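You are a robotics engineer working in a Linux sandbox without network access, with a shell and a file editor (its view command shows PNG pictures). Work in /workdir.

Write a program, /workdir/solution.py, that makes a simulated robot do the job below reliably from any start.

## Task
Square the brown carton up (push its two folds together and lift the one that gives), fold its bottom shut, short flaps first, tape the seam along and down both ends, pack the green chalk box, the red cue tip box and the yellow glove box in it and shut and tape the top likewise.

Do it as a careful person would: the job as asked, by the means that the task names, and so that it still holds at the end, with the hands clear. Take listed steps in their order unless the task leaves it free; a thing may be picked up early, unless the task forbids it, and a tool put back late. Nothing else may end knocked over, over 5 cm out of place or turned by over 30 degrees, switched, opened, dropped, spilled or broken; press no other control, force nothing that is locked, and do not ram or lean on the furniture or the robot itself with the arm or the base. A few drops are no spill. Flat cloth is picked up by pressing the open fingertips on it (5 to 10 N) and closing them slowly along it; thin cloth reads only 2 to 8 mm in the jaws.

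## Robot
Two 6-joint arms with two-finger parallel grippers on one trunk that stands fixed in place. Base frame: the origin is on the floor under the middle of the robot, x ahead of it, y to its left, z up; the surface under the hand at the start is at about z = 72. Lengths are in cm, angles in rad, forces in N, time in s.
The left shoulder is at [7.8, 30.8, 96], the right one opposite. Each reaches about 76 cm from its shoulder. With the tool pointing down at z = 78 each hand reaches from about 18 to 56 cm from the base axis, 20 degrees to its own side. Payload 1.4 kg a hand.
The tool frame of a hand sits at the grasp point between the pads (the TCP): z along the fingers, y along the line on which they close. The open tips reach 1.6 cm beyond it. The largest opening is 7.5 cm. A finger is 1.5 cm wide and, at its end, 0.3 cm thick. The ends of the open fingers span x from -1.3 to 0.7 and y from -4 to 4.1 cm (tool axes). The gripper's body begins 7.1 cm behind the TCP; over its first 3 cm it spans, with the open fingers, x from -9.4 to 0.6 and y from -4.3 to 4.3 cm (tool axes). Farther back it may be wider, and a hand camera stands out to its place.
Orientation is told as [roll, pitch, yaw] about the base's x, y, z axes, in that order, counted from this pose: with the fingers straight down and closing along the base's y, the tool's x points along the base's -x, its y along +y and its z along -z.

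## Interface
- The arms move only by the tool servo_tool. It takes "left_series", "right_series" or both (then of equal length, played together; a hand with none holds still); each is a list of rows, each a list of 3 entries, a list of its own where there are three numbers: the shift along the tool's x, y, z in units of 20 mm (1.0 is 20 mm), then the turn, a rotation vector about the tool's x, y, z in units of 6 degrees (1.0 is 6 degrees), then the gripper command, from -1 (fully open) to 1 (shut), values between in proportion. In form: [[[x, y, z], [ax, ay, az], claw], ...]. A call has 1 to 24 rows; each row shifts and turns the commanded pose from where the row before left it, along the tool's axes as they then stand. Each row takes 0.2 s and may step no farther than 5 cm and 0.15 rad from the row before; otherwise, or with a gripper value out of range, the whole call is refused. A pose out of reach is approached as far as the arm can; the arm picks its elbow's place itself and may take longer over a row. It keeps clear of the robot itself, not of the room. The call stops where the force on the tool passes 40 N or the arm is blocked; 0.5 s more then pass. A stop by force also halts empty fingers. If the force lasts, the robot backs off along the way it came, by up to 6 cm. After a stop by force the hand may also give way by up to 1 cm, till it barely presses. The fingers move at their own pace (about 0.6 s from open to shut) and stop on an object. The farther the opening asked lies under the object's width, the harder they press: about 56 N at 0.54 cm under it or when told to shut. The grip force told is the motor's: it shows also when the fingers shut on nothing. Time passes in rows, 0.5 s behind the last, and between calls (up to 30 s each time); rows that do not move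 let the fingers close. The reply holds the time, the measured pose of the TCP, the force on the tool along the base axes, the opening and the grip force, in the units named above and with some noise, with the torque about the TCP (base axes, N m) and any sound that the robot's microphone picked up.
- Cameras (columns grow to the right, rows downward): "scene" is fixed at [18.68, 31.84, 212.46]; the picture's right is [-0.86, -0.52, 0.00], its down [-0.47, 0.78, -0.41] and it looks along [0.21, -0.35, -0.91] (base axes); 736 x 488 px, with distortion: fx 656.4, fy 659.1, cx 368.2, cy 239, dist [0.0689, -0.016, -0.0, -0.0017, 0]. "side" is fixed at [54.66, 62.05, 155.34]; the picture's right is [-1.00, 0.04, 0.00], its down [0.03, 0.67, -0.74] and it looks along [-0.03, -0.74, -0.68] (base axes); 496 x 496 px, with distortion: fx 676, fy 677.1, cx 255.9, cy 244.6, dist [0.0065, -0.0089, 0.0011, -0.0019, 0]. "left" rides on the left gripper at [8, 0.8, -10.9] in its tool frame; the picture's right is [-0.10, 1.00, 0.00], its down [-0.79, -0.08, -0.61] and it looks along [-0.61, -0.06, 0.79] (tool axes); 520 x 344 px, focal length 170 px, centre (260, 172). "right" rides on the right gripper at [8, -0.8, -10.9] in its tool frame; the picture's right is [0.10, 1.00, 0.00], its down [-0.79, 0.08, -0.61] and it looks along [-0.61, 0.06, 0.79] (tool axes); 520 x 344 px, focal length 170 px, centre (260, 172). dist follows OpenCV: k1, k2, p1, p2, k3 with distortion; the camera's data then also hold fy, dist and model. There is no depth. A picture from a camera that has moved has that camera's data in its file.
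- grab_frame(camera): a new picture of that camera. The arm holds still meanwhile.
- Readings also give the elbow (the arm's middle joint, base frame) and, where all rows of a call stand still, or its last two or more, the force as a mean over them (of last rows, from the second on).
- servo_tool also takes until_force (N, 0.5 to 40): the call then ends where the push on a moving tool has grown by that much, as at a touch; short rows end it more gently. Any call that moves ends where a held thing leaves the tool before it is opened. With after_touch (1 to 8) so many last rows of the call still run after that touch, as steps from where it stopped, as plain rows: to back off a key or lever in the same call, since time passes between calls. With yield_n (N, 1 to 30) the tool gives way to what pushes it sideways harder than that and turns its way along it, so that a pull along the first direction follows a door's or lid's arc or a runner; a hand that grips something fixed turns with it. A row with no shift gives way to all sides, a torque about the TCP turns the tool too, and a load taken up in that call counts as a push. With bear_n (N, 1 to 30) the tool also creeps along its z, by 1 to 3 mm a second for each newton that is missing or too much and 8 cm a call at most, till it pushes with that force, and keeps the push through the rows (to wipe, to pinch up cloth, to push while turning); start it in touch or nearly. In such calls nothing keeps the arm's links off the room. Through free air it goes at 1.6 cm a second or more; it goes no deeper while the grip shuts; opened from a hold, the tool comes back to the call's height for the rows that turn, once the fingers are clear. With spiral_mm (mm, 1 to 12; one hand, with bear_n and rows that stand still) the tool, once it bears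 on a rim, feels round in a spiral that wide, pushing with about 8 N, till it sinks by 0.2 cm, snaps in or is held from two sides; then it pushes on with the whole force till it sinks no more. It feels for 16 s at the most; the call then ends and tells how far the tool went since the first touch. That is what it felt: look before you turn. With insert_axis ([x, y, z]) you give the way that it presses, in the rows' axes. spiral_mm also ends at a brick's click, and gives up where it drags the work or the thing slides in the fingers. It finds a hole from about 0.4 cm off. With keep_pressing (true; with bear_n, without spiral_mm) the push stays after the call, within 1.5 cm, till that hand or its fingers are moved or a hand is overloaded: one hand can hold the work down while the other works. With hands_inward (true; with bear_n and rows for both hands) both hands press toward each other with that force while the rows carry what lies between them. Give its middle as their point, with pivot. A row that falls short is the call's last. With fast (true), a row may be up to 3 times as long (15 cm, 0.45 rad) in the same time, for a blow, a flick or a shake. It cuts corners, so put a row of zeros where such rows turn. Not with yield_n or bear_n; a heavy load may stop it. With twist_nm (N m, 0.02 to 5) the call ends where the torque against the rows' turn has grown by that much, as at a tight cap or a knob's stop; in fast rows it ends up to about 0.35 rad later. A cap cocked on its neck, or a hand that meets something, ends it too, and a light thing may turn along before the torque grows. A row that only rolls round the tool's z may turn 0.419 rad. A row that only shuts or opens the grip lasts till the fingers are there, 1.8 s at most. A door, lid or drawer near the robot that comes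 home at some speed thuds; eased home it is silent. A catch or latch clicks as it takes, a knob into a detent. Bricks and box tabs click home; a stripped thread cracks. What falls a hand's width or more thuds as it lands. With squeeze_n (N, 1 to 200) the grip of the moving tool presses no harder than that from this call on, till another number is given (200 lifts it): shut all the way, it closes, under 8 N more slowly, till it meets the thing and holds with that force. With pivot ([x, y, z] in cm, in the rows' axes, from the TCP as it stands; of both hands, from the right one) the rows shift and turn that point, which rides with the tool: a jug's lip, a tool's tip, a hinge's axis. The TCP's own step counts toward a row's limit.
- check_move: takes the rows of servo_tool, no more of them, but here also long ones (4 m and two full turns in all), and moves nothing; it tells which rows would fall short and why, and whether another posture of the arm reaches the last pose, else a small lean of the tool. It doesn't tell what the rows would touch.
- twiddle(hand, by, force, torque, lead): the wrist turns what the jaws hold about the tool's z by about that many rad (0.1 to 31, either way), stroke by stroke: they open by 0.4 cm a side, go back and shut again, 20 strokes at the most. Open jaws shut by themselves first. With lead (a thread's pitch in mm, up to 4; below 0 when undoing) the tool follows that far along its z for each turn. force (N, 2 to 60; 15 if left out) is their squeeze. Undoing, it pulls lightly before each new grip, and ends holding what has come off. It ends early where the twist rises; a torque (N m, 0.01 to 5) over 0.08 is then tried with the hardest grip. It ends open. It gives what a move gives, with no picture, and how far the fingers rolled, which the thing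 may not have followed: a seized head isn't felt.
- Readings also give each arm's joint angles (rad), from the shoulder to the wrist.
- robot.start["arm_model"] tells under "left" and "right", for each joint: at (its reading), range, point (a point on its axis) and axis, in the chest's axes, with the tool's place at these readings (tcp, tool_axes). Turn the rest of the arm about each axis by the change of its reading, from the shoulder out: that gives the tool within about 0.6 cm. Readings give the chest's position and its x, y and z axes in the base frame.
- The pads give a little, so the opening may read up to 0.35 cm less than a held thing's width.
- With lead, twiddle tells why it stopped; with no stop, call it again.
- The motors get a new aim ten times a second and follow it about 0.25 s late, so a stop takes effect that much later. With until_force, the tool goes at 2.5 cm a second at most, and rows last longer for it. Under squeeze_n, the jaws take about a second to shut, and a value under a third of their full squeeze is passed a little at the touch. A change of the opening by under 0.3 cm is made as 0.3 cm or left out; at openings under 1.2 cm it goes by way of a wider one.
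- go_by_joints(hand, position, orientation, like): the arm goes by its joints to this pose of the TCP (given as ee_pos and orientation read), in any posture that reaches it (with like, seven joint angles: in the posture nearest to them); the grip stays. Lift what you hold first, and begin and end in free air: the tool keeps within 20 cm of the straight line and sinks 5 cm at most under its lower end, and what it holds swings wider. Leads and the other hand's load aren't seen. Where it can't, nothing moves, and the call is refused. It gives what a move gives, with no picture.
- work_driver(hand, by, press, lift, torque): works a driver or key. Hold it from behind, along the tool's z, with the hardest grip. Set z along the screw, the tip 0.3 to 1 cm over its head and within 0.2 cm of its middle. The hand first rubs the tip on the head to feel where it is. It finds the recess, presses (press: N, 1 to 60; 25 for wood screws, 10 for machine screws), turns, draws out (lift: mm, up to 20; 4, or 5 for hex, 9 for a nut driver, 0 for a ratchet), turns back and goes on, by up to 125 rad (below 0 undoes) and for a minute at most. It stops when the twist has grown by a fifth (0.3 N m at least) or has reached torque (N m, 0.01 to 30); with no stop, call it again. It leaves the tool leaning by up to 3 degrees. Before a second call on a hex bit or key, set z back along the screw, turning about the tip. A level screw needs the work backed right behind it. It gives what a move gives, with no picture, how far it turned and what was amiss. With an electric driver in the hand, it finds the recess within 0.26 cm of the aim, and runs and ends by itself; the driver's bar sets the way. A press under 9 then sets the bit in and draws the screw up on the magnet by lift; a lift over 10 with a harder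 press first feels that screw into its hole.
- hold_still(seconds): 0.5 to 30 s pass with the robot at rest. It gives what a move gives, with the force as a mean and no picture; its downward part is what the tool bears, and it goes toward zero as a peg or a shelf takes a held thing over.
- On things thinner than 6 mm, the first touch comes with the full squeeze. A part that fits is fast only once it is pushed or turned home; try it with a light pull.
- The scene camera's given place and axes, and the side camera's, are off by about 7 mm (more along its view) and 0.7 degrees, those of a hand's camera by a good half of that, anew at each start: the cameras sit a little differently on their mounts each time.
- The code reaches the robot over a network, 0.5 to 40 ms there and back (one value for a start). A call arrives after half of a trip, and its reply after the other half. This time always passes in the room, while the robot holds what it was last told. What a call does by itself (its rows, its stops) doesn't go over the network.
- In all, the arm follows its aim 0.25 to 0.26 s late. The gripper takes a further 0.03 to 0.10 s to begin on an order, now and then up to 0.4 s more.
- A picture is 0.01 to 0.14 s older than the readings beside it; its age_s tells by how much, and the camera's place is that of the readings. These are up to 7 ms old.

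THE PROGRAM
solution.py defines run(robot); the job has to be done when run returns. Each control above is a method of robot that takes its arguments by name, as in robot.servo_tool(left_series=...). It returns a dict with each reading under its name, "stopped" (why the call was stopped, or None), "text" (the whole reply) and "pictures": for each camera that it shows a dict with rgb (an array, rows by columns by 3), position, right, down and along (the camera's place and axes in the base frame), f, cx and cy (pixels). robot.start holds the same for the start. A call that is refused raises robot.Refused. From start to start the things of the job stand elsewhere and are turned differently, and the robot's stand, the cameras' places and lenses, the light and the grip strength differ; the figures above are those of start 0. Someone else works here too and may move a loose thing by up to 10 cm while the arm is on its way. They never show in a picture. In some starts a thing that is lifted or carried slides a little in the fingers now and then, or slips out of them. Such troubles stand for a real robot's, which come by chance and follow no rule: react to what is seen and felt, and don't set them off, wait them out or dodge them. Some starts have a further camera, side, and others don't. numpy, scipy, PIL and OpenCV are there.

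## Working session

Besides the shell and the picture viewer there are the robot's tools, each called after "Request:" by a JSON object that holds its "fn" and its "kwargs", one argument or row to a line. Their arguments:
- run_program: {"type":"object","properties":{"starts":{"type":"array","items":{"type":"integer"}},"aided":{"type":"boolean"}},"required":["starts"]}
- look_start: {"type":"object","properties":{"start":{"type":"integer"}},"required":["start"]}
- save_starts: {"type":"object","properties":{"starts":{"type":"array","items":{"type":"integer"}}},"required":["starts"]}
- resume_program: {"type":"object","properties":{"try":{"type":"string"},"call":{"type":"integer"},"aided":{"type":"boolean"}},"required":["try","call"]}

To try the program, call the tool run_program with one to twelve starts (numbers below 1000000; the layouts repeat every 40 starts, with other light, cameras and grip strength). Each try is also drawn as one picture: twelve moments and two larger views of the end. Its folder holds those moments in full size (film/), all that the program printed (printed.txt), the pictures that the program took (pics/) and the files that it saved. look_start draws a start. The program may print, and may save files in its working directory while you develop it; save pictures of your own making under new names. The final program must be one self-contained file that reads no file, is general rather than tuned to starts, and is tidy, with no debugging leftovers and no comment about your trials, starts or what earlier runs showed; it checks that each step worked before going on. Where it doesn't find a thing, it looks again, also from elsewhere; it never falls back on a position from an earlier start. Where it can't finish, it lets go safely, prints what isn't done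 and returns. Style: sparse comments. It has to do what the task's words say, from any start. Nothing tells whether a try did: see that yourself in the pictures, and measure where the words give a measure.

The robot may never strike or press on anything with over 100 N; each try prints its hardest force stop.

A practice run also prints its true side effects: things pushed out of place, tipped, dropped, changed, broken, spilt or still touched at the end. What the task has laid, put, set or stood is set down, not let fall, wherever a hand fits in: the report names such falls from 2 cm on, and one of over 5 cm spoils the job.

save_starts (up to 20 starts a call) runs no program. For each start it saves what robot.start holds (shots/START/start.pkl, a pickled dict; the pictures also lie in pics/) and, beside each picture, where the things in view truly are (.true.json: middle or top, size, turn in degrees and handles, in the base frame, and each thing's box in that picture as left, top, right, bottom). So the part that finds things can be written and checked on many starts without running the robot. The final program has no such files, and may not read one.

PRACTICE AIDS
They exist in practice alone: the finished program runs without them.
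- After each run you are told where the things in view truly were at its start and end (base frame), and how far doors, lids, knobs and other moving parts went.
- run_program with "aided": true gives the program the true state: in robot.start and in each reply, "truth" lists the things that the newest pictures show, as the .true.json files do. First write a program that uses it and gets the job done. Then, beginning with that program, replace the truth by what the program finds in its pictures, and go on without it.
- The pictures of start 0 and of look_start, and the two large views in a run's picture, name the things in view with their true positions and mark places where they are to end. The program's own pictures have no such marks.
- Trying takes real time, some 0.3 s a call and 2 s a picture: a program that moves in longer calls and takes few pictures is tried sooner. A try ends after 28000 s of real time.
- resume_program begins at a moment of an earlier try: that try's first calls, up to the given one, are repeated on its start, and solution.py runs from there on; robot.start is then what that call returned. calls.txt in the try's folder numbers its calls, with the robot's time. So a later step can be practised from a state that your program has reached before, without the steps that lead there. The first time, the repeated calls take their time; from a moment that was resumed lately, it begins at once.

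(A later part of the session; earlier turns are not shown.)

```bash
cd /workdir; sed -n 1,420p src/f_steps.py
```

```text
# ---------------------------------------------------------------- opening the carton

# A step as planned: the least room it leaves, where the hands begin, the action, and the room that a lone hand takes.
Plan = namedtuple('Plan', 'room ready act sweep cost', defaults=(NOTHING, 0))
FREE = Way(force=0 * Z)


def lone(options, ready, act):
    return Plan(options.room[0], ready, act, np.vstack([hulls[0] for hulls in options.hulls]), options.cost[0])


def better(plans):
    return max(plans, key=lambda plan: worth(plan.room) - plan.cost)


def dragging(carton, goal, blocks):
    """Both hands press on the flat carton and draw it toward a pose."""
    options, tracks = {}, {}
    poses, up = [carton.but(x) for x in [carton.x[:3]] + carton.toward(goal, 4)], 15 * np.sin(carton.x[3] * DEG) * Z
    for h, along in (('left', (-8, -3, 2)), ('right', (12, 17, 22))):
        R = tacky(cone(-Z, (15, 35, 55), 8))
        i, s, t = combinations(range(len(R)), along, (-3.5, 3.5))
        spots = np.c_[s, t, np.interp(s, [-11, 4], [.8, 1.3])]
        tracks[h] = R[i], [tcp(place(pose.at, pose.axes, spots), R[i], -Z) for pose in poses]
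        options[h] = rate(h, [Stage(P + 1.2 * Z, R[i], blocks, 0, -9 * Z) for P in tracks[h][1][::2]],
                          .03 * abs(s - 7.5 + 12 * -SIDE[h]) + R[i, 2, 2] + 1)
    *picks, spare = pair(options['left'], options['right'], [(k, k) for k in range(3)])
    tracks = {h: (tracks[h][0][i], np.array(tracks[h][1])[:, i]) for h, i in zip(HANDS, picks)}

    def act(arms):
        arms.move(step=1, **{h: Way(P[0] + Z) for h, (_, P) in tracks.items()})
        arms.move(step=.4, **{h: Way(P[0], force=-9 * Z) for h, (_, P) in tracks.items()})
        arms.move(step=.7, **{h: [Way(q, force=-9 * Z + 4.5 * (q - p) / max(norm(q - p), .5)) for p, q in zip(P, P[1:])]
                              for h, (_, P) in tracks.items()})
        arms.move(**{h: [Way(force=-6 * Z), Way(P[-1] + Z, force=0 * Z), Way(P[-1] + 4 * Z + up)] for h, (_, P) in tracks.items()})
        return poses[-1]

    return Plan(spare, {h: Way(P[0] + 3 * Z + up, R, 0) for h, (R, P) in tracks.items()}, act)


def near_fold(carton, angle):
    e = carton.axes[:, 0]
    return carton.at + 11 * e + .4 * Z + 15 * tilted(e, Z, angle)


def strength(h, P, R, push):
    """How hard a hand can push before its joints lag too far."""
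    return MOST_LEAD / norm(spring(h, chain(h, joints(h, P, R)[0]), push + 0 * P), axis=-1)


def shoved(carton):
    return carton.but(carton.x[:2] + 1.8 * carton.axes[:2, 0])


def squaring(flat, blocks, higher=0, squeeze=32):
    """The left fingertips shove the carton against the right ones, and these lift the fold that gives.

    That takes least force with the tips' leading edges level with the creases. So the tips stand on the table, leaning
    as far as puts those edges there, and the right ones then stay in the notch that opens at their fold."""
    carton, (e, t, _) = shoved(flat), flat.axes.T
    L = cone(-Z, (25, 35, 45, 55), 24)
    lead, low, vague = nose(L, e, .8)
    far = carton.at - 11 * e + low[:, None] * Z - lead
    bears = strength('left', far, L, e) + 5
    stop = rate('left', [Stage(far - 3.8 * e + Z, L, blocks), Stage(far - e + Z, L, blocks + carton.but(85, 3).blocks(), 0, 24 * e)],
                10 * np.maximum(abs(low - .38) - .06, 0) + 8 * vague + np.maximum(squeeze - bears, 0) / 3)
    lean, side, roll = combinations((12, 18, 24, 30, 36), np.arange(-40, 41, 10), np.arange(0, 360, 15))
    R = {a: frame(tilted(tilted(-Z, -e, np.interp(a, [20, 60], [1, 0]) * (lean - 12) + 12), t, side), x=tilted(-t, -e, roll))
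         for a in (2, 14, 20, 30, 40, 55, 70, 82)}
    lead, over, vague = nose(R[2], -e, 1.3)
    close, edge = carton.at + 26 * e + over[:, None] * Z - lead, apply(np.swapaxes(R[2], 1, 2), lead)
    P = {a: near_fold(carton, a) - .2 * Z * (a > 25) - apply(R[a], edge) for a in R}
    pushes = strength('right', P[14], R[14], -e)
    lift = rate('right', [Stage(close + .8 * Z, R[2], blocks), Stage(P[14], R[14], blocks, 0, -28 * e)]
                + [Stage(P[a], R[a], blocks) for a in (40, 82)],
                8 * vague + 10 * np.maximum(abs(over - .92 - higher) - .05, 0) + abs(side) / 100
                + np.maximum(squeeze - pushes, 0) / 3)
    i, j, spare = pair(stop, lift, [(0, 0)] + [(1, k) for k in range(4)])
    first, folds = {'left': L[i], 'right': R[2][j]}, {'left': far[i], 'right': close[j]}
    feet, squeeze = {'left': far[i] - 3.8 * e, 'right': close[j]}, min(squeeze, bears[i], pushes[j])

    def act(arms):
        def given():
            tips = [p + Q @ (first[h].T @ (carton.at + s * e - folds[h])) for h, s in (('left', -11), ('right', 26))
                    for p, Q in [arms.pose(h)]]
            return 37 - norm(tips[0] - tips[1])

        def press(up, left, right):
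            arms.move(step=.5, left=Way(force=left * e - 6 * Z), right=Way(start + up * Z, force=-right * (e + .08 * Z)))

        def arc(*stations):
            pushes = [f * unit(carton.at - 11 * e - near_fold(carton, a)) for a, f in stations]
            arms.move(step=1, left=[Way(force=-.9 * (push @ e) * e - 5 * Z) for push in pushes],
                      right=[Way(P[a][j] + start - close[j], R[a][j], force=push) for (a, _), push in zip(stations, pushes)])

        arms.move(step=1, **{h: Way(p + 1.6 * Z) for h, p in feet.items()})
        arms.move(step=.3, **{h: Way(p + .1 * Z, force=-4 * Z) for h, p in feet.items()})
        error = {h: arms.pose(h)[0] - p for h, p in feet.items()}
        if max(abs(error[h][2]) for h in HANDS) > 1.2:
            raise Trouble('a fingertip has not come down on the table')
        shove = far[i] + error['left'] * Z + (error['right'] @ e) * e
        arms.move(step=.4, left=[Way(shove, force=4 * e - 4.5 * Z), Way(force=11 * e - 5 * Z)], right=[Way(), Way(force=-3 * e - 4 * Z)])
        start = arms.pose('right')[0] - .5 * e
        arms.move(left=Way(force=13 * e - 5 * Z), right=Way(start, force=-13 * e - 4 * Z))
        before = given()
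        if before > 3.5:
            raise Trouble('a fingertip has slipped over its fold')
        press(1.5, 15, 17)
        press(3, 20, 24)
        more = [np.clip(37 - norm(arms.read[h + '_force']), 0, max(squeeze - 24, 0)) for h in HANDS]
        press(3, 20 + more[0], 24 + more[1])
        arms.wait(2.5)
        arc((20, 22), (30, 15), (40, 12))
        if not 1.4 < given() - before < 6:
            arms.move(step=1, left=[Way(), FREE], right=[Way(start + .5 * Z, first['right'], force=-10 * e), FREE])
            raise Trouble('the folds do not give')
        arc((55, 9), (70, 7), (82, 5))
        arms.wait(3)
        arc((70, 2), (55, 1), (40, 0))
        arms.move(left=Way(far[i] - 2.3 * e + 3 * Z, force=0 * Z), right=Way(P[30][j] + 3.5 * e, R[40][j]))
        return carton.but(30, 3)

    cost = stop.cost[stop.index == i][0] + lift.cost[lift.index == j][0]
    corners = np.array([near_fold(carton, a) - 12.55 * t for a in range(25, 70, 4)])
    return Plan(min(spare, max(2.2 - .6 * cost, -1), 2 * distance(corners, [PLATE]).min() - 1), {h: Way(feet[h] + 4 * Z, first[h], 0) for h in HANDS}, act)


def on_end_wall(carton, R, angle, gap):
    """The TCP for a finger that leans on the near end wall, or on the fold above it while the wall overhangs."""
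    e = carton.axes[:, 0]
    finger = np.maximum(angle, np.arctan2(-R[..., 2, 2], -R[..., 2] @ e) / DEG)
    return tcp(near_fold(carton, angle) - 1.8 * tilted(e, Z, finger) + gap * tilted(-Z, e, finger), R)


def overfolding(carton, blocks):
    """The left hand pins a flap while the right one pushes the walls past square, so that they stay square."""
    (e, t, _), rest = carton.axes.T, min(carton.x[3], 80)
    L, off = near(frame(t - Z, x=e), 32)
    i, along = combinations(range(len(L)), (-2, 1, 4))
    L, pins = L[i], tcp(carton.at + along[:, None] * e - 11.2 * t + .4 * Z, L[i], -Z)
    walls = blocks + carton.but(rest, 3).blocks()
    pin = rate('left', [Stage(pins + 1.2 * Z - 5 * L[..., 2], L, walls),
                        Stage(pins + 1.2 * Z, L, walls + carton.but(137, 3).blocks(), 0, -10 * Z)], off[i] + abs(along - 1) / 15)
    lean, side, roll = combinations((9, 20, 30), np.arange(-30, 31, 10), (-15, 0, 15, 30, 45))
    R = frame(tilted(tilted(-Z, -e, lean), t, side), x=tilted(-t, -e, roll))
    push = rate('right', [Stage(on_end_wall(carton, R, a, gap), R, blocks + carton.but(a, 3).blocks())
                          for a, gap in ((rest, 3), (90, 2), (112, 2), (135, 2))], lean / 60 + abs(side) / 50 + abs(roll) / 90)
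    i, j, spare = pair(pin, push, [(0, 0)] + [(1, k) for k in range(4)])
    L, pin, R = L[i], pins[i], R[j]

    def arc(angles, force):
        return [Way(on_end_wall(carton, R, a, .5), force=force * tilted(Z, -e, max(a, 90))) for a in angles]

    def act(arms):
        arms.move(step=1.2, left=Way(pin + Z), right=Way(on_end_wall(carton, R, rest, 1)))
        arms.move(step=.4, left=Way(pin, force=-10 * Z))
        arms.move(step=1.2, right=arc(np.linspace(rest + 5, 135, 12), 3))
        arms.wait(6)
        arms.move(step=1.5, right=arc(range(125, 74, -10), 0) + [Way(on_end_wall(carton, R, 75, 3) + 2 * Z)])
        arms.move(left=[Way(pin + Z, force=0 * Z), Way(pin + Z - 5 * L[:, 2])])
        return carton.but(87, 3)

    return Plan(spare, {'left': Way(pin + Z - 5 * L[:, 2], L, 0), 'right': Way(on_end_wall(carton, R, rest, 3), R, 0)}, act)


def carry(arms, h, ways):
    """Pinch a flap at the first way, take it through the others and let go."""
    arms.move(step=1.5, **{h: ways[0]})
    arms.grip(h, 0, 25)
    if arms.width(h) > 1.5:
        raise Trouble('the fingers have not closed on the flap')
    arms.move(step=1, swing=.06, **{h: ways[1:-2]})
    arms.move(step=.5, swing=.05, **{h: ways[-2:]})
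    arms.grip(h, 3.5)
    arms.withdraw(h)


def standing_up(carton, goal, blocks, safe):
    """One hand takes an end flap, tips the carton up, bottom uppermost, and drags it square toward the goal.

    With the fingers' linkage uppermost the hand has to lean far, or that would run into the flap above."""
    (e, t, _), plans = carton.axes.T, []
    corners = SIGNS[:, 1:] * [11.4, 12.55, 7.7] @ carton.axes.T
    edges = np.vstack([(corners + corners[np.arange(8) ^ k]) / 2 for k in (0, 1, 2, 4)])
    for h in HANDS:
        g, whole = SIDE[h], wrap(goal[2] - carton.x[2], 180)
        yaws = np.unique(np.r_[whole * np.linspace(0, 1, 6), (whole - 180 * np.sign(whole)) * np.linspace(0, 1, 6)])
        k, yaw, share, aside = combinations(range(5), yaws, (1, .5, 0), (0, -4, 4))
        lean, flip = vec(30, 45, 60, 60, 68)[k], vec(1, 1, 1, -1, -1)[k]
        R = frame(tilted(-Z, t, lean), y=flip[:, None] * e)
        pinch = g * 11 * e + 7 / np.tan(carton.x[3] * DEG) * e - 9.6 * t - .7 * Z
        end = carton.at + share[:, None] * (vec(*goal[:2], TABLE) - carton.at) + aside[:, None] * t
        drag = g * np.cross(heading(carton.x[2] + yaw), Z)

        def pose(angle, at, up):
            Q = turn(Z, yaw * np.clip((angle - 40) / 50, 0, 1)) @ turn(-e, angle)
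            return at + (12.55 * np.sin(angle * DEG) + 7.7 * np.cos(angle * DEG) + up) * Z, Q

        poses = [pose(a, carton.at + (end - 4 * drag - carton.at) * a / 90, max(a - 78, 0) / 8) for a in range(0, 91, 10)]
        poses += [pose(90, end - 4 * drag, 0), pose(90, end + 2 * drag, 0)]
        P, Rs = [m + Q @ pinch for m, Q in poses], [Q @ R for _, Q in poses]
        swept = np.concatenate([place(m, Q, edges) for m, Q in poses[2::2] + poses[-1:]], 1)
        cost = (norm(end[:, :2] - goal[:2], axis=1) / 2 + abs(wrap(yaw - whole, 180)) / 8 + vec(.5, 0, .5, 2, 1.5)[k]
                + 15 * intrusion(swept, blocks[1:] + [PLATE]) + 30 * np.maximum(-safe(swept[:, -len(edges):]), 0))
        options = rate(h, [Stage(P[0] - 7 * R[..., 2], R, blocks + carton.blocks(), 5)]
                       + [Stage(P[n], Rs[n], blocks) for n in (0, 3, *range(5, 12))], cost, 1)
        i = options.index[0]
        ways = [Way(p[i], Q[i]) for p, Q in zip(P, Rs)]

        def act(arms, h=h, ways=ways, x=(*end[i, :2], goal[2] + wrap(yaw[i] - whole, 180))):
            carry(arms, h, ways)
            return carton.tipped().but(x)

        plans.append(lone(options, {h: Way(ways[0].p - 7 * R[i, :, 2], R[i], 5)}, act))
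    return better(plans)


def shifting(carton, goal, blocks, safe):
    """One hand takes a standing flap and drags the carton toward the goal, at last in the way that squares it."""
    plans, whole, goal = [], wrap(goal[2] - carton.x[2], 180), vec(*goal[:2], TABLE)
    flaps = [k for k in range(4) if abs(carton.x[4 + k]) < 25]
    squares = 0 if carton.upright or carton.x[4:6].min() > 30 else -1 if carton.x[3] > 5 else 1
    for h in HANDS:
        for k in flaps:
            d = carton.side(k)[0]
            lean, flip, share, turned = combinations(np.arange(-60, 61, 15), (1, -1), (1, .6, .3, 0), np.linspace(0, 1, 5))
            R = frame(tilted(-Z, np.cross(d, Z), lean), y=flip[:, None] * d)
            pinch = tcp(carton.on_flap(k, carton.x[4 + k], 4.5, .1)[0], R) - carton.at
            end, yaw = carton.at + share[:, None] * (goal - carton.at), whole * turned
            drag = turn(Z, yaw) @ np.cross(d, Z) * squares * (1.5 if k < 2 else -1)
            poses = [(carton.at + (end - 4 * drag - carton.at) * u, turn(Z, yaw * u)) for u in np.linspace(0, 1, 5)]
            poses += [(end + u * drag, turn(Z, yaw)) for u in (0, 1.5)]
            P, Rs = [m + apply(Q, pinch) for m, Q in poses], [Q @ R for _, Q in poses]
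            passed = [np.c_[m[:, :2], carton.x[2] + bearing(Q[..., 0])] for m, Q in poses[1:]]
            cost = (norm(end - goal, axis=1) / 2 + abs(yaw - whole) / 8 + abs(lean) / 60 + 2 * abs(squares) * (k < 2)
                    + 15 * carton.meeting(passed, blocks[1:] + [UNDER_PLATE]) + 30 * np.maximum(-safe(carton.outline(passed[-1])), 0))
            options = rate(h, [Stage(P[0] - back * R[..., 2], R, blocks + carton.blocks(), 4.5) for back in (5, 0)]
                           + [Stage(P[n], Rs[n], blocks) for n in (2, 4, 6)], cost, 1)
            i = options.index[0]
            ways = [Way(p[i], Q[i]) for p, Q in zip(P, Rs)]

            def act(arms, h=h, ways=ways, x=(*end[i, :2], carton.x[2] + yaw[i])):
                carry(arms, h, ways)
                return carton.but(x)

            plans.append(lone(options, {h: Way(ways[0].p - 5 * R[i, :, 2], R[i], 4.5)}, act))
    if not plans:
        raise Trouble('no flap stands up to drag the carton by')
    return better(plans)


# ---------------------------------------------------------------- folding and taping

def bend(arms, h, carton, k, at, first=0, backed=True):
    """Push a flap in along its arc, as hard as its crease asks for; the other hand bears against that."""
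    d, force = carton.side(k)[0], 4
    for angle in np.linspace(first, 90, 2 + int(85 - first) // 15)[1:]:
        way, face, along = at(angle), tilted(d, Z, angle), tilted(Z, -d, angle)
        push = -face if way.force is None else way.force
        for _ in range(4):
            arms.move(step=.7, **{h: way._replace(force=force * push), OTHER[h]: Way(force=-force * backed * (push @ d) * d)})
            off, before = arms.pose(h)[0] - arms.goal(h)[0], force
            behind = 5.5 * np.arctan2(-off @ push, 5.5 + off @ along)
            force = np.clip(force + .8 * behind / arms.give(h, unit(push)) / (push @ push), 1, 12)
            if behind < .8 or force < before + 1:
                break
        if behind > (1 if angle > 70 else 1.8) or norm(off) > 3.5:
            raise Trouble('a flap does not go down')
        carton.x[4 + k] = max(carton.x[4 + k], angle - 45)


def spreading(carton, blocks):
    """The fingertips bend both long flaps outward a little, since one that leans in bars the short flaps' way."""
    R, options, found = cone(-Z, (0, 15, 30, 45)), {}, {}
    i, along = combinations(range(len(R)), (-6, 0, 6))
    R, walls = R[i], blocks + carton.blocks()
    for h, k in zip(HANDS, (2, 3)):
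        d = carton.side(k)[0]
        P = tcp(carton.on_flap(k, 0, 5.3, -.3)[0] + along[:, None] * carton.side(0)[0], R, d)
        stages = [Stage(P - 1.8 * d + up * Z, R, walls) for up in (5, 0)] + [Stage(P + 2 * d, R, blocks)]
        options[h], found[h] = rate(h, stages, R[:, 2, 2] + 1 + abs(along) / 20), (P, d)
    *picks, spare = pair(options['left'], options['right'], [(0, 0), (1, 1)])

    def at(out, up=0, force=0):
        return {h: Way(P[i] + out * d + up * Z, R[i], 0, force * d) for (h, (P, d)), i in zip(found.items(), picks)}

    def act(arms):
        for station in (-1.8,), (0,), (2, 0, 3), (2, 0, 3), (-1.8,), (-1.8, 5):
            arms.move(step=.8, rows=5, **at(*station))

    return Plan(spare, at(-1.8, 5), act)


def over_end(carton, k, R, aside, angle, opening=7.5, gap=.2):
    """The TCP for the inner finger to push short flap k; past 90 degrees the jaws straddle the end wall."""
    d, crease = carton.side(k)
    y = R[..., 1] * np.sign(R[..., 1] @ d)[..., None]
    aside = np.cross(d, Z) * np.asarray(aside)[..., None]
    if angle > 90:
        return tcp(crease + (.4 + gap) * d - 3.5 * Z + aside - y * opening / 2 + y * Z * opening, R)
    point = carton.on_flap(k, angle, np.interp(angle, [0, 90], [6, 5.3]), gap + .4)[0]
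    return tcp(point + aside + y * (opening / 2 + .3 * np.cos(angle * DEG)), R)


def folding_shorts(carton, blocks):
    """Each hand folds a short flap in, and then both clamp them far past flat, so that they stay down.

    The right hand steadies the carton for the first flap, and that flap, held between the walls, keeps it square."""
    options, found, end = {}, {}, {'left': 0, 'right': 1}
    walls, steady = blocks + carton.blocks()[6:8], carton.x[5] < 12
    for h, k in end.items():
        d = carton.side(k)[0]
        side, lean, flip, aside = combinations(np.arange(-40, 41, 5), (0, 8, 16), (1, -1), range(-3, 4))
        square = turn(d, side) @ frame(-Z, y=flip[:, None] * d)
        R = turn(np.cross(Z, d), lean) @ square
        pinch = tcp(carton.on_flap(k, 0, 4.5, .2)[0], square)
        stages = [Stage(over_end(carton, k, R, aside, *at), R, walls, 7.5)
                  for at in ((0, 7.5, 2.5), (45, 7.5, 1), (90, 7.5, .5), (150, 2.6, 0))]
        if h == 'right':
            stages += [Stage(pinch - back * square[..., 2], square, walls, 4) for back in (0, 5)]
        options[h], found[h] = rate(h, stages, (lean + 12 * abs(aside)) / 50 + abs(side) / 80), (R, aside, square, pinch)
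    *picks, spare = pair(options['left'], options['right'], [(0, 5), (2, 4), (3, 4), (3, 0), (3, 2), (3, 3), (2, 2)])
    found = {h: [column[i] for column in found[h]] for h, i in zip(HANDS, picks)}
    square, pinch = found['right'][2:]

    def at(h, angle, opening=7.5, gap=.2, up=0):
        R, aside = found[h][:2]
        return Way(over_end(carton, end[h], R, aside, angle, opening, gap) + up * Z, R, opening)

    def push(arms, h, backed):
        arms.move(step=1.2, **{h: at(h, 0, gap=.8)})
        bend(arms, h, carton, end[h], partial(at, h), 0, backed)
        arms.move(step=.6, **{h: [at(h, 110, 7.5, 1.8, 1.5)._replace(force=-5 * Z), at(h, 110, 6.2, .2, 1.2)]})
        if (arms.pose(h)[0] - arms.goal(h)[0])[2] > 1.5:
            raise Trouble('the fingers do not get over an end wall')

    def act(arms):
        if steady:
            arms.move(step=1.2, right=Way(pinch))
            arms.grip('right', 0, 30)
        push(arms, 'left', steady)
        if steady:
            arms.grip('right', 4)
            wait = at('right', 0, gap=2.5)
            arms.move(right=[Way(pinch - 5 * square[:, 2]), wait._replace(p=wait.p - 3 * wait.R[:, 2]), wait])
        push(arms, 'right', True)
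        arms.move(step=.6, **{h: at(h, 125, 5.6, .2)._replace(force=-3 * Z) for h in HANDS})
        arms.move(rows=6, **{h: at(h, 150, 2.6, 0)._replace(force=0 * Z) for h in HANDS})
        arms.wait(6)
        arms.move(rows=4, **{h: at(h, 125, 6, 1) for h in HANDS})
        arms.move(step=1, **{h: [at(h, 90), at(h, 90, up=4)] for h in HANDS})
        return carton.but([92, 92], 4)

    return Plan(spare, {'left': at('left', 0, gap=2.5), 'right': Way(pinch - 5 * square[:, 2], square, 4) if steady
                        else at('right', 0, gap=2.5)}, act)


def folding_long(carton, k, blocks):
    """One hand folds a long flap down and holds it there; the other one backs the opposite wall.

    The finger leans over the flap's edge and so bears down on it, since a level push would tip the carton."""
    h, (d, _), rest = HANDS[k - 2], carton.side(k), np.clip(carton.x[4 + k], -20, 60)
    R, S = cone(-Z, (0, 10, 20, 30, 40, 50)), cone(-Z, (15, 30, 45, 60, 75))
    wall = carton.side(k ^ 1)[1] - .4 * d - 1.5 * Z

    def at(R, back, angle, gap=.2):
        R = turn(np.cross(Z, d), back * np.clip((angle - 15) / 75, 0, 1)) @ R
        (point, face), along = carton.on_flap(k, angle, 5.3, gap), tilted(Z, -d, angle)
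        less, out, more = (jut(R, face, along, span)[..., None] for span in (1, 2.2, 2.8))
        return Way(tcp(point + out * face, R), R, 0, -face - (more - less) / 1.8 * along)

    i, back = combinations(range(len(R)), (0, 20, 40))
    R, slope = R[i], -at(R, 0, 0).force[i, 2]
    push = rate(h, [Stage(*at(R, back, a, gap)[:2], blocks + carton.but(a, 4 + k).blocks())
                    for a, gap in ((rest, 3.5), (rest, 1.2), (60, 1.2), (90, 1.2))],
                R[:, 2, 2] + 1 + back / 80 + 10 * np.maximum(abs(slope - .85) - .25, 0))
    backs = rate(OTHER[h], [Stage(tcp(wall - gap * d, S, d), S, blocks + carton.blocks()) for gap in (3.5, 1)], (S[:, 2, 2] + 1) / 2)
    i, j, spare = pair(push, backs, [(0, 0), (1, 1), (2, 1), (3, 1)])
    hand, S = partial(at, R[i], back[i]), S[j]
    stop = tcp(wall, S, d)

    def act(arms):
        arms.move(step=1.2, **{h: Way(hand(rest, .8).p), OTHER[h]: Way(stop)})
        carton.x[4 + k] = max(rest, 20)
        try:
            bend(arms, h, carton, k, hand, rest)
        except Trouble:
            if carton.x[4 + (k ^ 1)] < 30:
                carton.x[4:6] = 75
            raise
        arms.wait(6)
        arms.move(step=1, **{h: [hand(a, gap)._replace(force=0 * Z) for a, gap in ((75, .2), (60, .2), (45, .2), (30, .2), (25, 2.5))]})
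        arms.move(**{OTHER[h]: Way(stop - 3 * d)})
        return carton.but(50, 4 + k)

    return Plan(spare, {h: hand(rest, 3.5), OTHER[h]: Way(stop - 3.5 * d, S, 0)}, act)


# In the gun's axes: its weight's centre, balls round it, and the pose of the hand that holds it.
BALANCE = vec(-2.5, -1.2, 2)
GUN_BALLS = vec([10.4, -5.9, 2.9, 3.1], [6.2, -2.8, 2.9, 4], [-17.7, -2.6, 2.9, 2], [-12.7, -2.6, 2.9, 2],
                *(np.r_[2.9 * Z + 2.9 * heading(a), 3.6] for a in range(0, 360, 60)))
HOLD = vec(-9, -2.6, 2.3), frame(tilted(-Z, X, 20), x=X)


def gun_load(hold):
    p, R = hold
    return Load(4.6, (BALANCE - p) @ R, np.c_[(GUN_BALLS[:, :3] - p) @ R, GUN_BALLS[:, 3]])


def taping(carton, blocks, hold=HOLD):
    """The left hand holds the flaps down while the gun goes up the far end, along the seam and down the near end."""
    u, v, top = carton.side(0)[0], carton.side(2)[0], carton.at + carton.top * Z
    roller, shut = (ROLLER - hold[0]) @ hold[1], blocks + carton.but([90] * 4, 4).blocks()

    def gun(along, up, pitch, forward=0, down=0):
        point, R = top + along * u + up * Z, frame(-v, x=tilted(-u, -Z, pitch)) @ hold[1]
        return Way(point - R @ roller, R, None, forward * u - down * Z, point)
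```

```bash
cd /workdir; sed -n 420,700p src/f_steps.py
```

```text
        return Way(point - R @ roller, R, None, forward * u - down * Z, point)

    path = ((-15, 1, 84), (-14.5, -3.3, 84), (-12.5, 1.6, 84), (-5, 1.6, 78), (0, 1.6, 68), (4, 1.6, 60), (9, 1.6, 50),
            (13, 1, 46), (12.6, -3, 46), (12.6, -3, 64), (15.5, -3, 64), (16.5, 7, 64))
    right = rate('right', [Stage(*gun(*at)[:2], blocks + [PLATE], 2, 0 * Z, gun_load(hold).balls) for at in path])
    twist, lean, flip = combinations(np.arange(-40, 41, 10), np.arange(-50, 51, 10), (1, -1))
    across = heading(bearing(v) + twist)
    A, B = frame(tilted(-Z, np.cross(across, Z), lean), y=flip[:, None] * across), tacky(cone(-Z, (25, 35, 45, 55)))
    a, b = tcp(top + 7 * u, A, -Z), tcp(top + 2 * u + 5.5 * v, B, -Z)
    beside = rate('left', [Stage(b + 3 * Z, B, shut), Stage(b + 1.2 * Z, B, shut, 0, -20 * Z)], B[:, 2, 2] + 1, 200)
    j, _, second = pair(beside, right, [(0, 3), (0, len(path) - 1)] + [(1, k) for k in range(3, len(path))])
    B, b, swing = B[j], b[j], rotvec(np.swapaxes(A, 1, 2) @ B[j])
    both = rate('left', [Stage(a + 6.5 * Z, A, shut, 6), Stage(a + 1.2 * Z, A, shut, 6, -16 * Z)]
                + [Stage(a + k * (b - a) + 3 * Z, A @ turn(swing, k / DEG), shut) for k in (.25, .5, .75)],
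                abs(twist) / 50 + abs(lean) / 80 + (abs(A[:, 2, 0]) > .55) + norm(swing, axis=1) / 4, 150)
    i, _, first = pair(both, right, [(0, 0), (0, 3), (2, 3), (3, 3), (4, 3)] + [(1, k) for k in range(4)])
    A, a, slant = A[i], a[i], np.cos(twist[i] * DEG)
    wide = np.clip((17.3 - 15 * np.sin(carton.x[6:].min() * DEG)) / slant, 5, 7.5)

    def act(arms):
        def roll(*places):
            arms.move(step=.6, right=[gun(*at) for at in places])
            p, R = arms.pose('right')
            return (p + R @ roller - top) @ np.array([u, Z]).T

        arms.move(step=.7, left=[Way(a + 2 * Z), Way(a, None, 5 / slant, -4 * Z), Way(force=-16 * Z)])
        if arms.pose('left')[0][2] > a[2] + 1.5:
            raise Trouble('the long flaps do not go down')
        wall = roll((-14.5, -3.3, 84), (-12.6, -3.3, 84), (-12.6, -3.3, 84, 4.5), (-12.6, -.8, 84, 4.5))[0]
        for height in np.arange(0, 3.7, .4):
            along, up = roll((-12.6, height, 84, 4.5))
            if along > wall + 1.1:
                break
        level = roll((along + .5, up, 82, 0, 4), (along + .5, up, 82, 0, 7))[1]
        if level < -.3:
            raise Trouble('the roller has not come up onto the carton')
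        level = np.clip(level, .8, 2.2)
        roll((-5, level, 78, 1, 7))
        arms.move(left=[Way(a + 3 * Z + v, force=0 * Z), Way(b + 2.5 * Z, B, 0)])
        arms.move(step=.6, left=[Way(b, force=-3 * Z), Way(force=-20 * Z)])
        roll((9, level, 50, 1, 7), (11, level, 46, 1, 5), (12.4, level, 46, 0, 3), (13.2, level - .6, 46, 0, 1),
             (13, level - 2, 46, 0, 1), (12.6, level - 2.2, 46, -4.5), (12.6, level - 4.6, 46, -4.5, 1))
        roll(*((12.7, level - 4.6, pitch, -4.5, 1) for pitch in (52, 58, 64)))
        carton.x[6:] = 90
        roll((15.5, level - 4.6, 64))
        with suppress(Trouble):
            arms.move(left=Way(b + 3 * Z, force=0 * Z))
            arms.move(step=1.5, right=gun(16.5, 7, 64))

    return Plan(min(first, second), {'left': Way(a + 7 * Z, A, wide), 'right': gun(*path[0])}, act)


def taking(gun, blocks):
    R, P = gun.axes @ HOLD[1], gun.at + gun.axes @ HOLD[0]
    options = rate('right', [Stage(P + 7 * Z, R, blocks, 6.5), Stage(P + .6 * Z, R, blocks, 6.5), Stage(P, R, blocks[1:], 6.5),
                             Stage(P + 9 * Z, R, blocks + [PLATE], 2, 0 * Z, gun_load(HOLD).balls)])

    def act(arms):
        arms.move(step=1.5, right=Way(P + 1.5 * Z))
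        arms.move(step=.5, right=Way(P))
        if arms.pose('right')[0][2] > P[2] + 1.3:
            raise Trouble('a finger has come down on the gun')
        arms.grip('right', 0)
        if not 1.2 < arms.width('right') < 2.6:
            raise Trouble('the fingers have not closed on the handle')
        arms.load['right'] = gun_load(HOLD)._replace(thing=gun, origin=Way(P, R, 5))
        arms.move(step=1, right=Way(P + 9 * Z))

    return lone(options, {'right': Way(P + 7 * Z, R, 6.5)}, act)


def press_and_drag(arms, h, p, shift, force=7):
    arms.move(step=1, **{h: Way(p + .8 * Z)})
    arms.move(step=.4, **{h: Way(p, force=-3 * Z)})
    if arms.pose(h)[0][2] < p[2] - 1.3:
        raise Trouble('the fingertip has missed what it was to press on')
    arms.move(step=.9, **{h: [Way(force=-force * Z), Way(force=force * (.45 * unit(shift) - Z)), Way(p + shift)]})
    arms.move(**{h: [Way(force=-5 * Z), Way(p + shift + .7 * Z, force=0 * Z), Way(p + shift + 3 * Z)]})


def astray(gun, poses, goal, blocks):
    """The cost of a way on which the gun meets things or does not come to the goal."""
    return (norm(gun.middle(poses[-1]) - gun.middle(goal), axis=1) / 2 + ((poses[-1][:, 2] - goal[2]) / 20) ** 2
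            + 20 * gun.meeting(poses, blocks[1:], .5))


def nudging(gun, goal, blocks):
    """Two fingertips press on the roll and drag the gun toward a pose."""
    way, out, lean, share, turned = combinations(np.arange(0, 360, 22.5), (0, 3.3, -3.3), (-28, -14, 0, 14, 28),
                                                 (1, .85, .7, .5, .25), (1, .6, .2))
    R = frame(tilted(-Z, heading(way), lean), x=heading(way))
    press = tcp(out[:, None] * heading(way) + 5.4 * Z, R, -Z)
    poses = [gun.x + u * np.c_[share, share, turned] * (goal - gun.x) for u in np.linspace(0, 1, 5)]
    Q = [turn(Z, x[:, 2] - gun.x[2]) for x in poses]
    P, R = [x * [1, 1, 0] + TABLE * Z + apply(q, press) for x, q in zip(poses, Q)], [q @ R for q in Q]
    options = rate('right', [Stage(P[0] + 3 * Z, R[0], blocks + gun.blocks(), 6)]
                   + [Stage(P[k], R[k], blocks, 6, -8 * Z) for k in (0, 2, 4)],
                   astray(gun, poses, goal, blocks) + abs(out) / 3 + abs(lean) / 40, 1)
    ways = [Way(p[options.index[0]], r[options.index[0]]) for p, r in zip(P, R)]

    def act(arms):
        arms.move(step=1, right=Way(ways[0].p + Z))
        arms.move(step=.4, right=ways[0]._replace(force=-8 * Z))
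        arms.move(step=.8, swing=.06, right=[b._replace(force=-8 * Z + 3 * (b.p - a.p) / max(norm(b.p - a.p), 1))
                                             for a, b in zip(ways, ways[1:])])
        arms.move(right=[Way(force=-5 * Z), Way(ways[-1].p + Z, force=0 * Z), Way(ways[-1].p + 3 * Z)])
        return gun.but(poses[-1][options.index[0]])

    return lone(options, {'right': Way(ways[0].p + 3 * Z, ways[0].R, 6)}, act)


def hauling(gun, goal, blocks):
    """Where two have no room, one fingertip presses on the roller or the roll's rim; the gun trails it and turns as it must."""
    spots, R = np.vstack([ROLLER + 2.6 * Z, 4.2 * heading(np.arange(0, 360, 45)) + 5.4 * Z]), tacky(cone(-Z, (0, 20, 35, 50), 12))
    k, way, far = combinations(range(len(spots)), np.arange(0, 360, 22.5), (3, 5, 8))
    start, shift, arm = gun.at + spots[k] @ gun.axes.T, far[:, None] * heading(way), (spots[k] - BALANCE) @ gun.axes.T * [1, 1, 0]
    yaw = gun.x[2] + np.cross(arm, shift)[:, 2] / ((arm * arm).sum(1) + 49) / DEG
    poses = np.c_[(start + shift - apply(spin(2, yaw * DEG), spots[k]))[:, :2], yaw]
    under = np.maximum(3 - (abs(poses[:, :2] - PLATE[0, :2]) - PLATE[1:3].sum(0)[:2]).max(1), 0) * (goal[0] > gun.x[0] + 4)
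    cost = astray(gun, [poses], goal, blocks) + 2 * under + 4
    rows = np.arange(len(k)).reshape(len(spots), -1)
    j, i = combinations(np.take_along_axis(rows, cost[rows].argsort(1)[:, :6], 1).ravel(), range(len(R)))
    R, P, shift, poses = R[i], tcp(start[j], R[i], -Z), shift[j], poses[j]
    options = rate('right', [Stage(P + 2.5 * Z, R, blocks), Stage(P + Z, R, blocks + gun.blocks(), 0, -8 * Z),
                             Stage(P + shift, R, blocks, 0, -8 * Z), Stage(P + shift + 2.5 * Z, R, blocks)], cost[j] + 2 * R[:, 2, 2], 1)
    i = options.index[0]

    def act(arms):
        press_and_drag(arms, 'right', P[i], shift[i])
        return gun.but(poses[i])

    return lone(options, {'right': Way(P[i] + 2.5 * Z, R[i], 0)}, act)


# The stations of the axle: along the carton, above the table, the carton's tilt, and the push downward.
SWING = (5, 12.3, 0, 0), (6, 17.5, 20, 0), (7, 21.8, 60, 0), (6.5, 21.5, 90, 0), (5.5, 16.6, 90, 0)
TOPPLE = ((-4.6, 16, 0, 0), (-4.6, 16, 0, 2), (-12, 16.1, 26, 2), (-17, 14.4, 44, 1), (-20.3, 11.8, 60, 0), (-21.5, 7.5, 79, 0),
          (-13, 6.3, 84, 0), (-13, 4.3, 90, 0))


def rolling(carton, blocks):
    """Two fingertips hold the carton by its long walls, like an axle, and roll it on by a quarter turn.

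    From its flaps it is lifted and swings onto an end wall; from there it is tipped over that wall's edge."""
    u, v, options, found = carton.axes[:, 0], -carton.axes[:, 1], {}, {}
    path, long, high = (SWING, 11.4, 9.1) if isinstance(carton, Standing) else (TOPPLE, 9.1, 11.4)
    body = block((high - path[0][1]) * Z - path[0][0] * u, long * u, 7.8 * v, high * Z)

    def axle(station):
        return carton.at + station[0] * u + station[1] * Z

    def hand(R, follow, out, station, gap):
        R = turn(v, follow * station[2]) @ R
        return tcp(axle(station) + (7.8 + gap) * out, R, -out), R

    for h in HANDS:
        out = -SIDE[h] * v
        aside, lean, roll, follow = combinations(np.arange(-55, 56, 11), (-20, -12, 0, 8), np.arange(0, 360, 15), (-.4, 0, .3))
        R = turn(out, roll) @ frame(-out, x=Z) @ spin(1, lean * DEG) @ spin(0, aside * DEG)
        stages = [Stage(*hand(R, follow, out, station, gap), blocks + [body @ turn(v, station[2]).T + np.outer((1, 0, 0, 0), axle(station))],
                        0, -14 * out * (gap < 3)) for gap, stations in ((1, path), (3, (path[0], path[-1]))) for station in stations]
        cost = abs(aside) / 100 + abs(lean + 12) / 20 + abs(follow) - follow / 2
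        options[h], found[h] = rate(h, stages, cost, 100), (R, follow, out)
    *picks, spare = pair(options['left'], options['right'], [(k, k) for k in range(len(path))])
    found = {h: (R[i], follow[i], out) for (h, (R, follow, out)), i in zip(found.items(), picks)}

    def at(station, force, gap=0):
        return {h: Way(*hand(R, follow, out, station, gap), 0, -force * out - station[3] * Z) for h, (R, follow, out) in found.items()}

    def act(arms):
        arms.move(step=1, **at(path[0], 0, .5))
        for station in path:
            arms.move(step=.7, rows=3, **at(station, 14))
            if sum((arms.goal(h)[0] - arms.pose(h)[0]) @ found[h][2] for h in HANDS) > 2.2:
                raise Trouble('the carton has slipped from the fingertips')
        arms.move(step=.7, **at(path[-1], 0, 3))
        return carton.tipped()

    return Plan(spare, at(path[0], 0, 3), act)


# ---------------------------------------------------------------- the boxes

def sliding(box, goal, blocks):
    """A fingertip presses on a box and drags it; it presses behind the middle lest the box tip over."""
    shift, plans = vec(*goal[:2], TABLE) - box.at, []
    pull, R = unit(shift), tacky(cone(-Z, (0, 20, 35, 45, 55, 65), 24))
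    P = tcp(box.at + box.height * Z - 1.3 * box.axes[:, 1] * np.clip(2 * pull @ box.axes[:, 1], -1, 1), R, -Z)
    for h in HANDS:
        options = rate(h, [Stage(P + 2.5 * Z, R, blocks), Stage(P + Z, R, blocks + box.blocks(), 0, -7 * Z)]
                       + [Stage(P + u * shift, R, blocks, 0, -7 * Z + 3 * pull) for u in (.5, 1)], 2 * R[:, 2, 2] + 2, 1)
        i = options.index[0]

        def act(arms, h=h, p=P[i]):
            press_and_drag(arms, h, p, shift, box.pressure)
            return box.but(goal[:2])

        plans.append(lone(options, {h: Way(P[i] + 2.5 * Z, R[i], 0)}, act))
    return better(plans)


def grasps(box, flip, lean, offset):
    """Poses of a hand that takes a box by its long sides."""
    along = flip[:, None] * box.axes[:, 0]
    return box.at + (box.height - .2) * Z + offset[:, None] * along, frame(tilted(-Z, along, lean), x=along)


def picking(options, h, box, p, R, then):
    """The plan for picking a box up; its action tells the hand and what is to follow."""
    def act(arms):
        arms.move(step=1.2, **{h: Way(p)})
        arms.grip(h, 0, 15)
        if not 2.3 < arms.width(h) < 6.3:
            raise Trouble(f'the fingers have not closed on the {box.name}')
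        spine = (box.at + box.height / 2 * Z - p + np.outer((-1, 0, 1), box.axes[:, 0]) * (box.size[0] / 2 - 2)) @ R
        arms.load[h] = Load(1.5, spine[1], np.c_[spine, [3.1] * 3], box, Way(p, R, 7.5))
        arms.move(step=1.5, **{h: Way(p + 6 * Z)})
        return h, *then

    return lone(options, {h: Way(p + 5 * Z, R, 7.5)}, act)


def lifting(box, goal, blocks):
    """A hand takes a box up so that it can set it down at the goal."""
    flip, turned, lean, offset = combinations((1, -1), (0, 180), np.arange(-40, 41, 10), (-2, 0, 2))
    (grasp, G), Q, plans = grasps(box, flip, lean, offset), turn(Z, goal[2] + turned - box.x[2]), []
    P, R = vec(*goal[:2], TABLE) + apply(Q, grasp - box.at), Q @ G
    for h in HANDS:
        options = rate(h, [Stage(p + up * Z, r, blocks, 7.5) for p, r in ((grasp, G), (P, R)) for up in (0, 7)],
                       abs(lean) / 30 + abs(offset) / 8, 1)
        i = options.index[0]
        plans.append(picking(options, h, box, grasp[i], G[i], [Way(P[i], R[i], 7.5)]))
    return better(plans)


# How far from the middle line and how high each box is to lie: two side by side, and the third across them.
SLOTS = {'green': (3.1, .8), 'red': (-3.1, .8), 'yellow': (0, 3.8)}


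def packing(carton, box, blocks):
    """A hand takes a box up so that it can lower it into the carton."""
    u, v, (aside, floor), plans = carton.side(0)[0], carton.side(2)[0], SLOTS[box.paint], []
    choices = (((-40, -30, -20, -10, 0, 10), (-2.5, 0, 2.5), (-2.4, -1.2, 0, 1.2, 2.4), (0, .5, 1)) if aside
               else ((-5, 0, 10), (2.9, 3.5), (0,), (0, 1)))
    flip, way, lean, offset, along, slant = combinations((1, -1), (1, -1), *choices)
    b, down = way[:, None] * (u if aside else v), tilted(-Z, np.sign(aside) * v, 10 if aside else 0)
    (grasp, G), R = grasps(box, flip, lean, offset), frame(tilted(down, b, lean), x=b)
    centre = apply(np.swapaxes(G, 1, 2), box.at + box.height / 2 * Z - grasp)
    slot = carton.at + aside * v + along[:, None] * u + (floor + box.height / 2 + (.9 if aside else .5)) * Z + .3 * b * (not aside)
    rise = down / down[2] - (slant * np.tan(lean * DEG))[:, None] * b
    heights = np.linspace(0, 19 - floor, 6)
    P = [slot + k * rise - apply(R, centre) for k in heights]
    corners = np.stack([slot + k * rise + end * box.size[0] / 2 * b for k in heights[:-1] for end in (1, -1)], 1)
    cost = (abs(lean) / 30 + abs(offset) / 8 + abs(along) / 5
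            + 30 * np.maximum((1 if aside else .4) - distance(corners, carton.blocks()[:8]).min(1), 0))
    walls = blocks + carton.blocks()[:8]
    for h in HANDS:
        options = rate(h, [Stage(grasp + up * Z, G, walls, 7.5) for up in (5, 0)]
                       + [Stage(p, R, walls, box.size[1]) for p in P], cost, 1)
        i = options.index[0]
        plans.append(picking(options, h, box, grasp[i], G[i], [[Way(p[i], R[i]) for p in P[::-1]]]))
    return better(plans)
```

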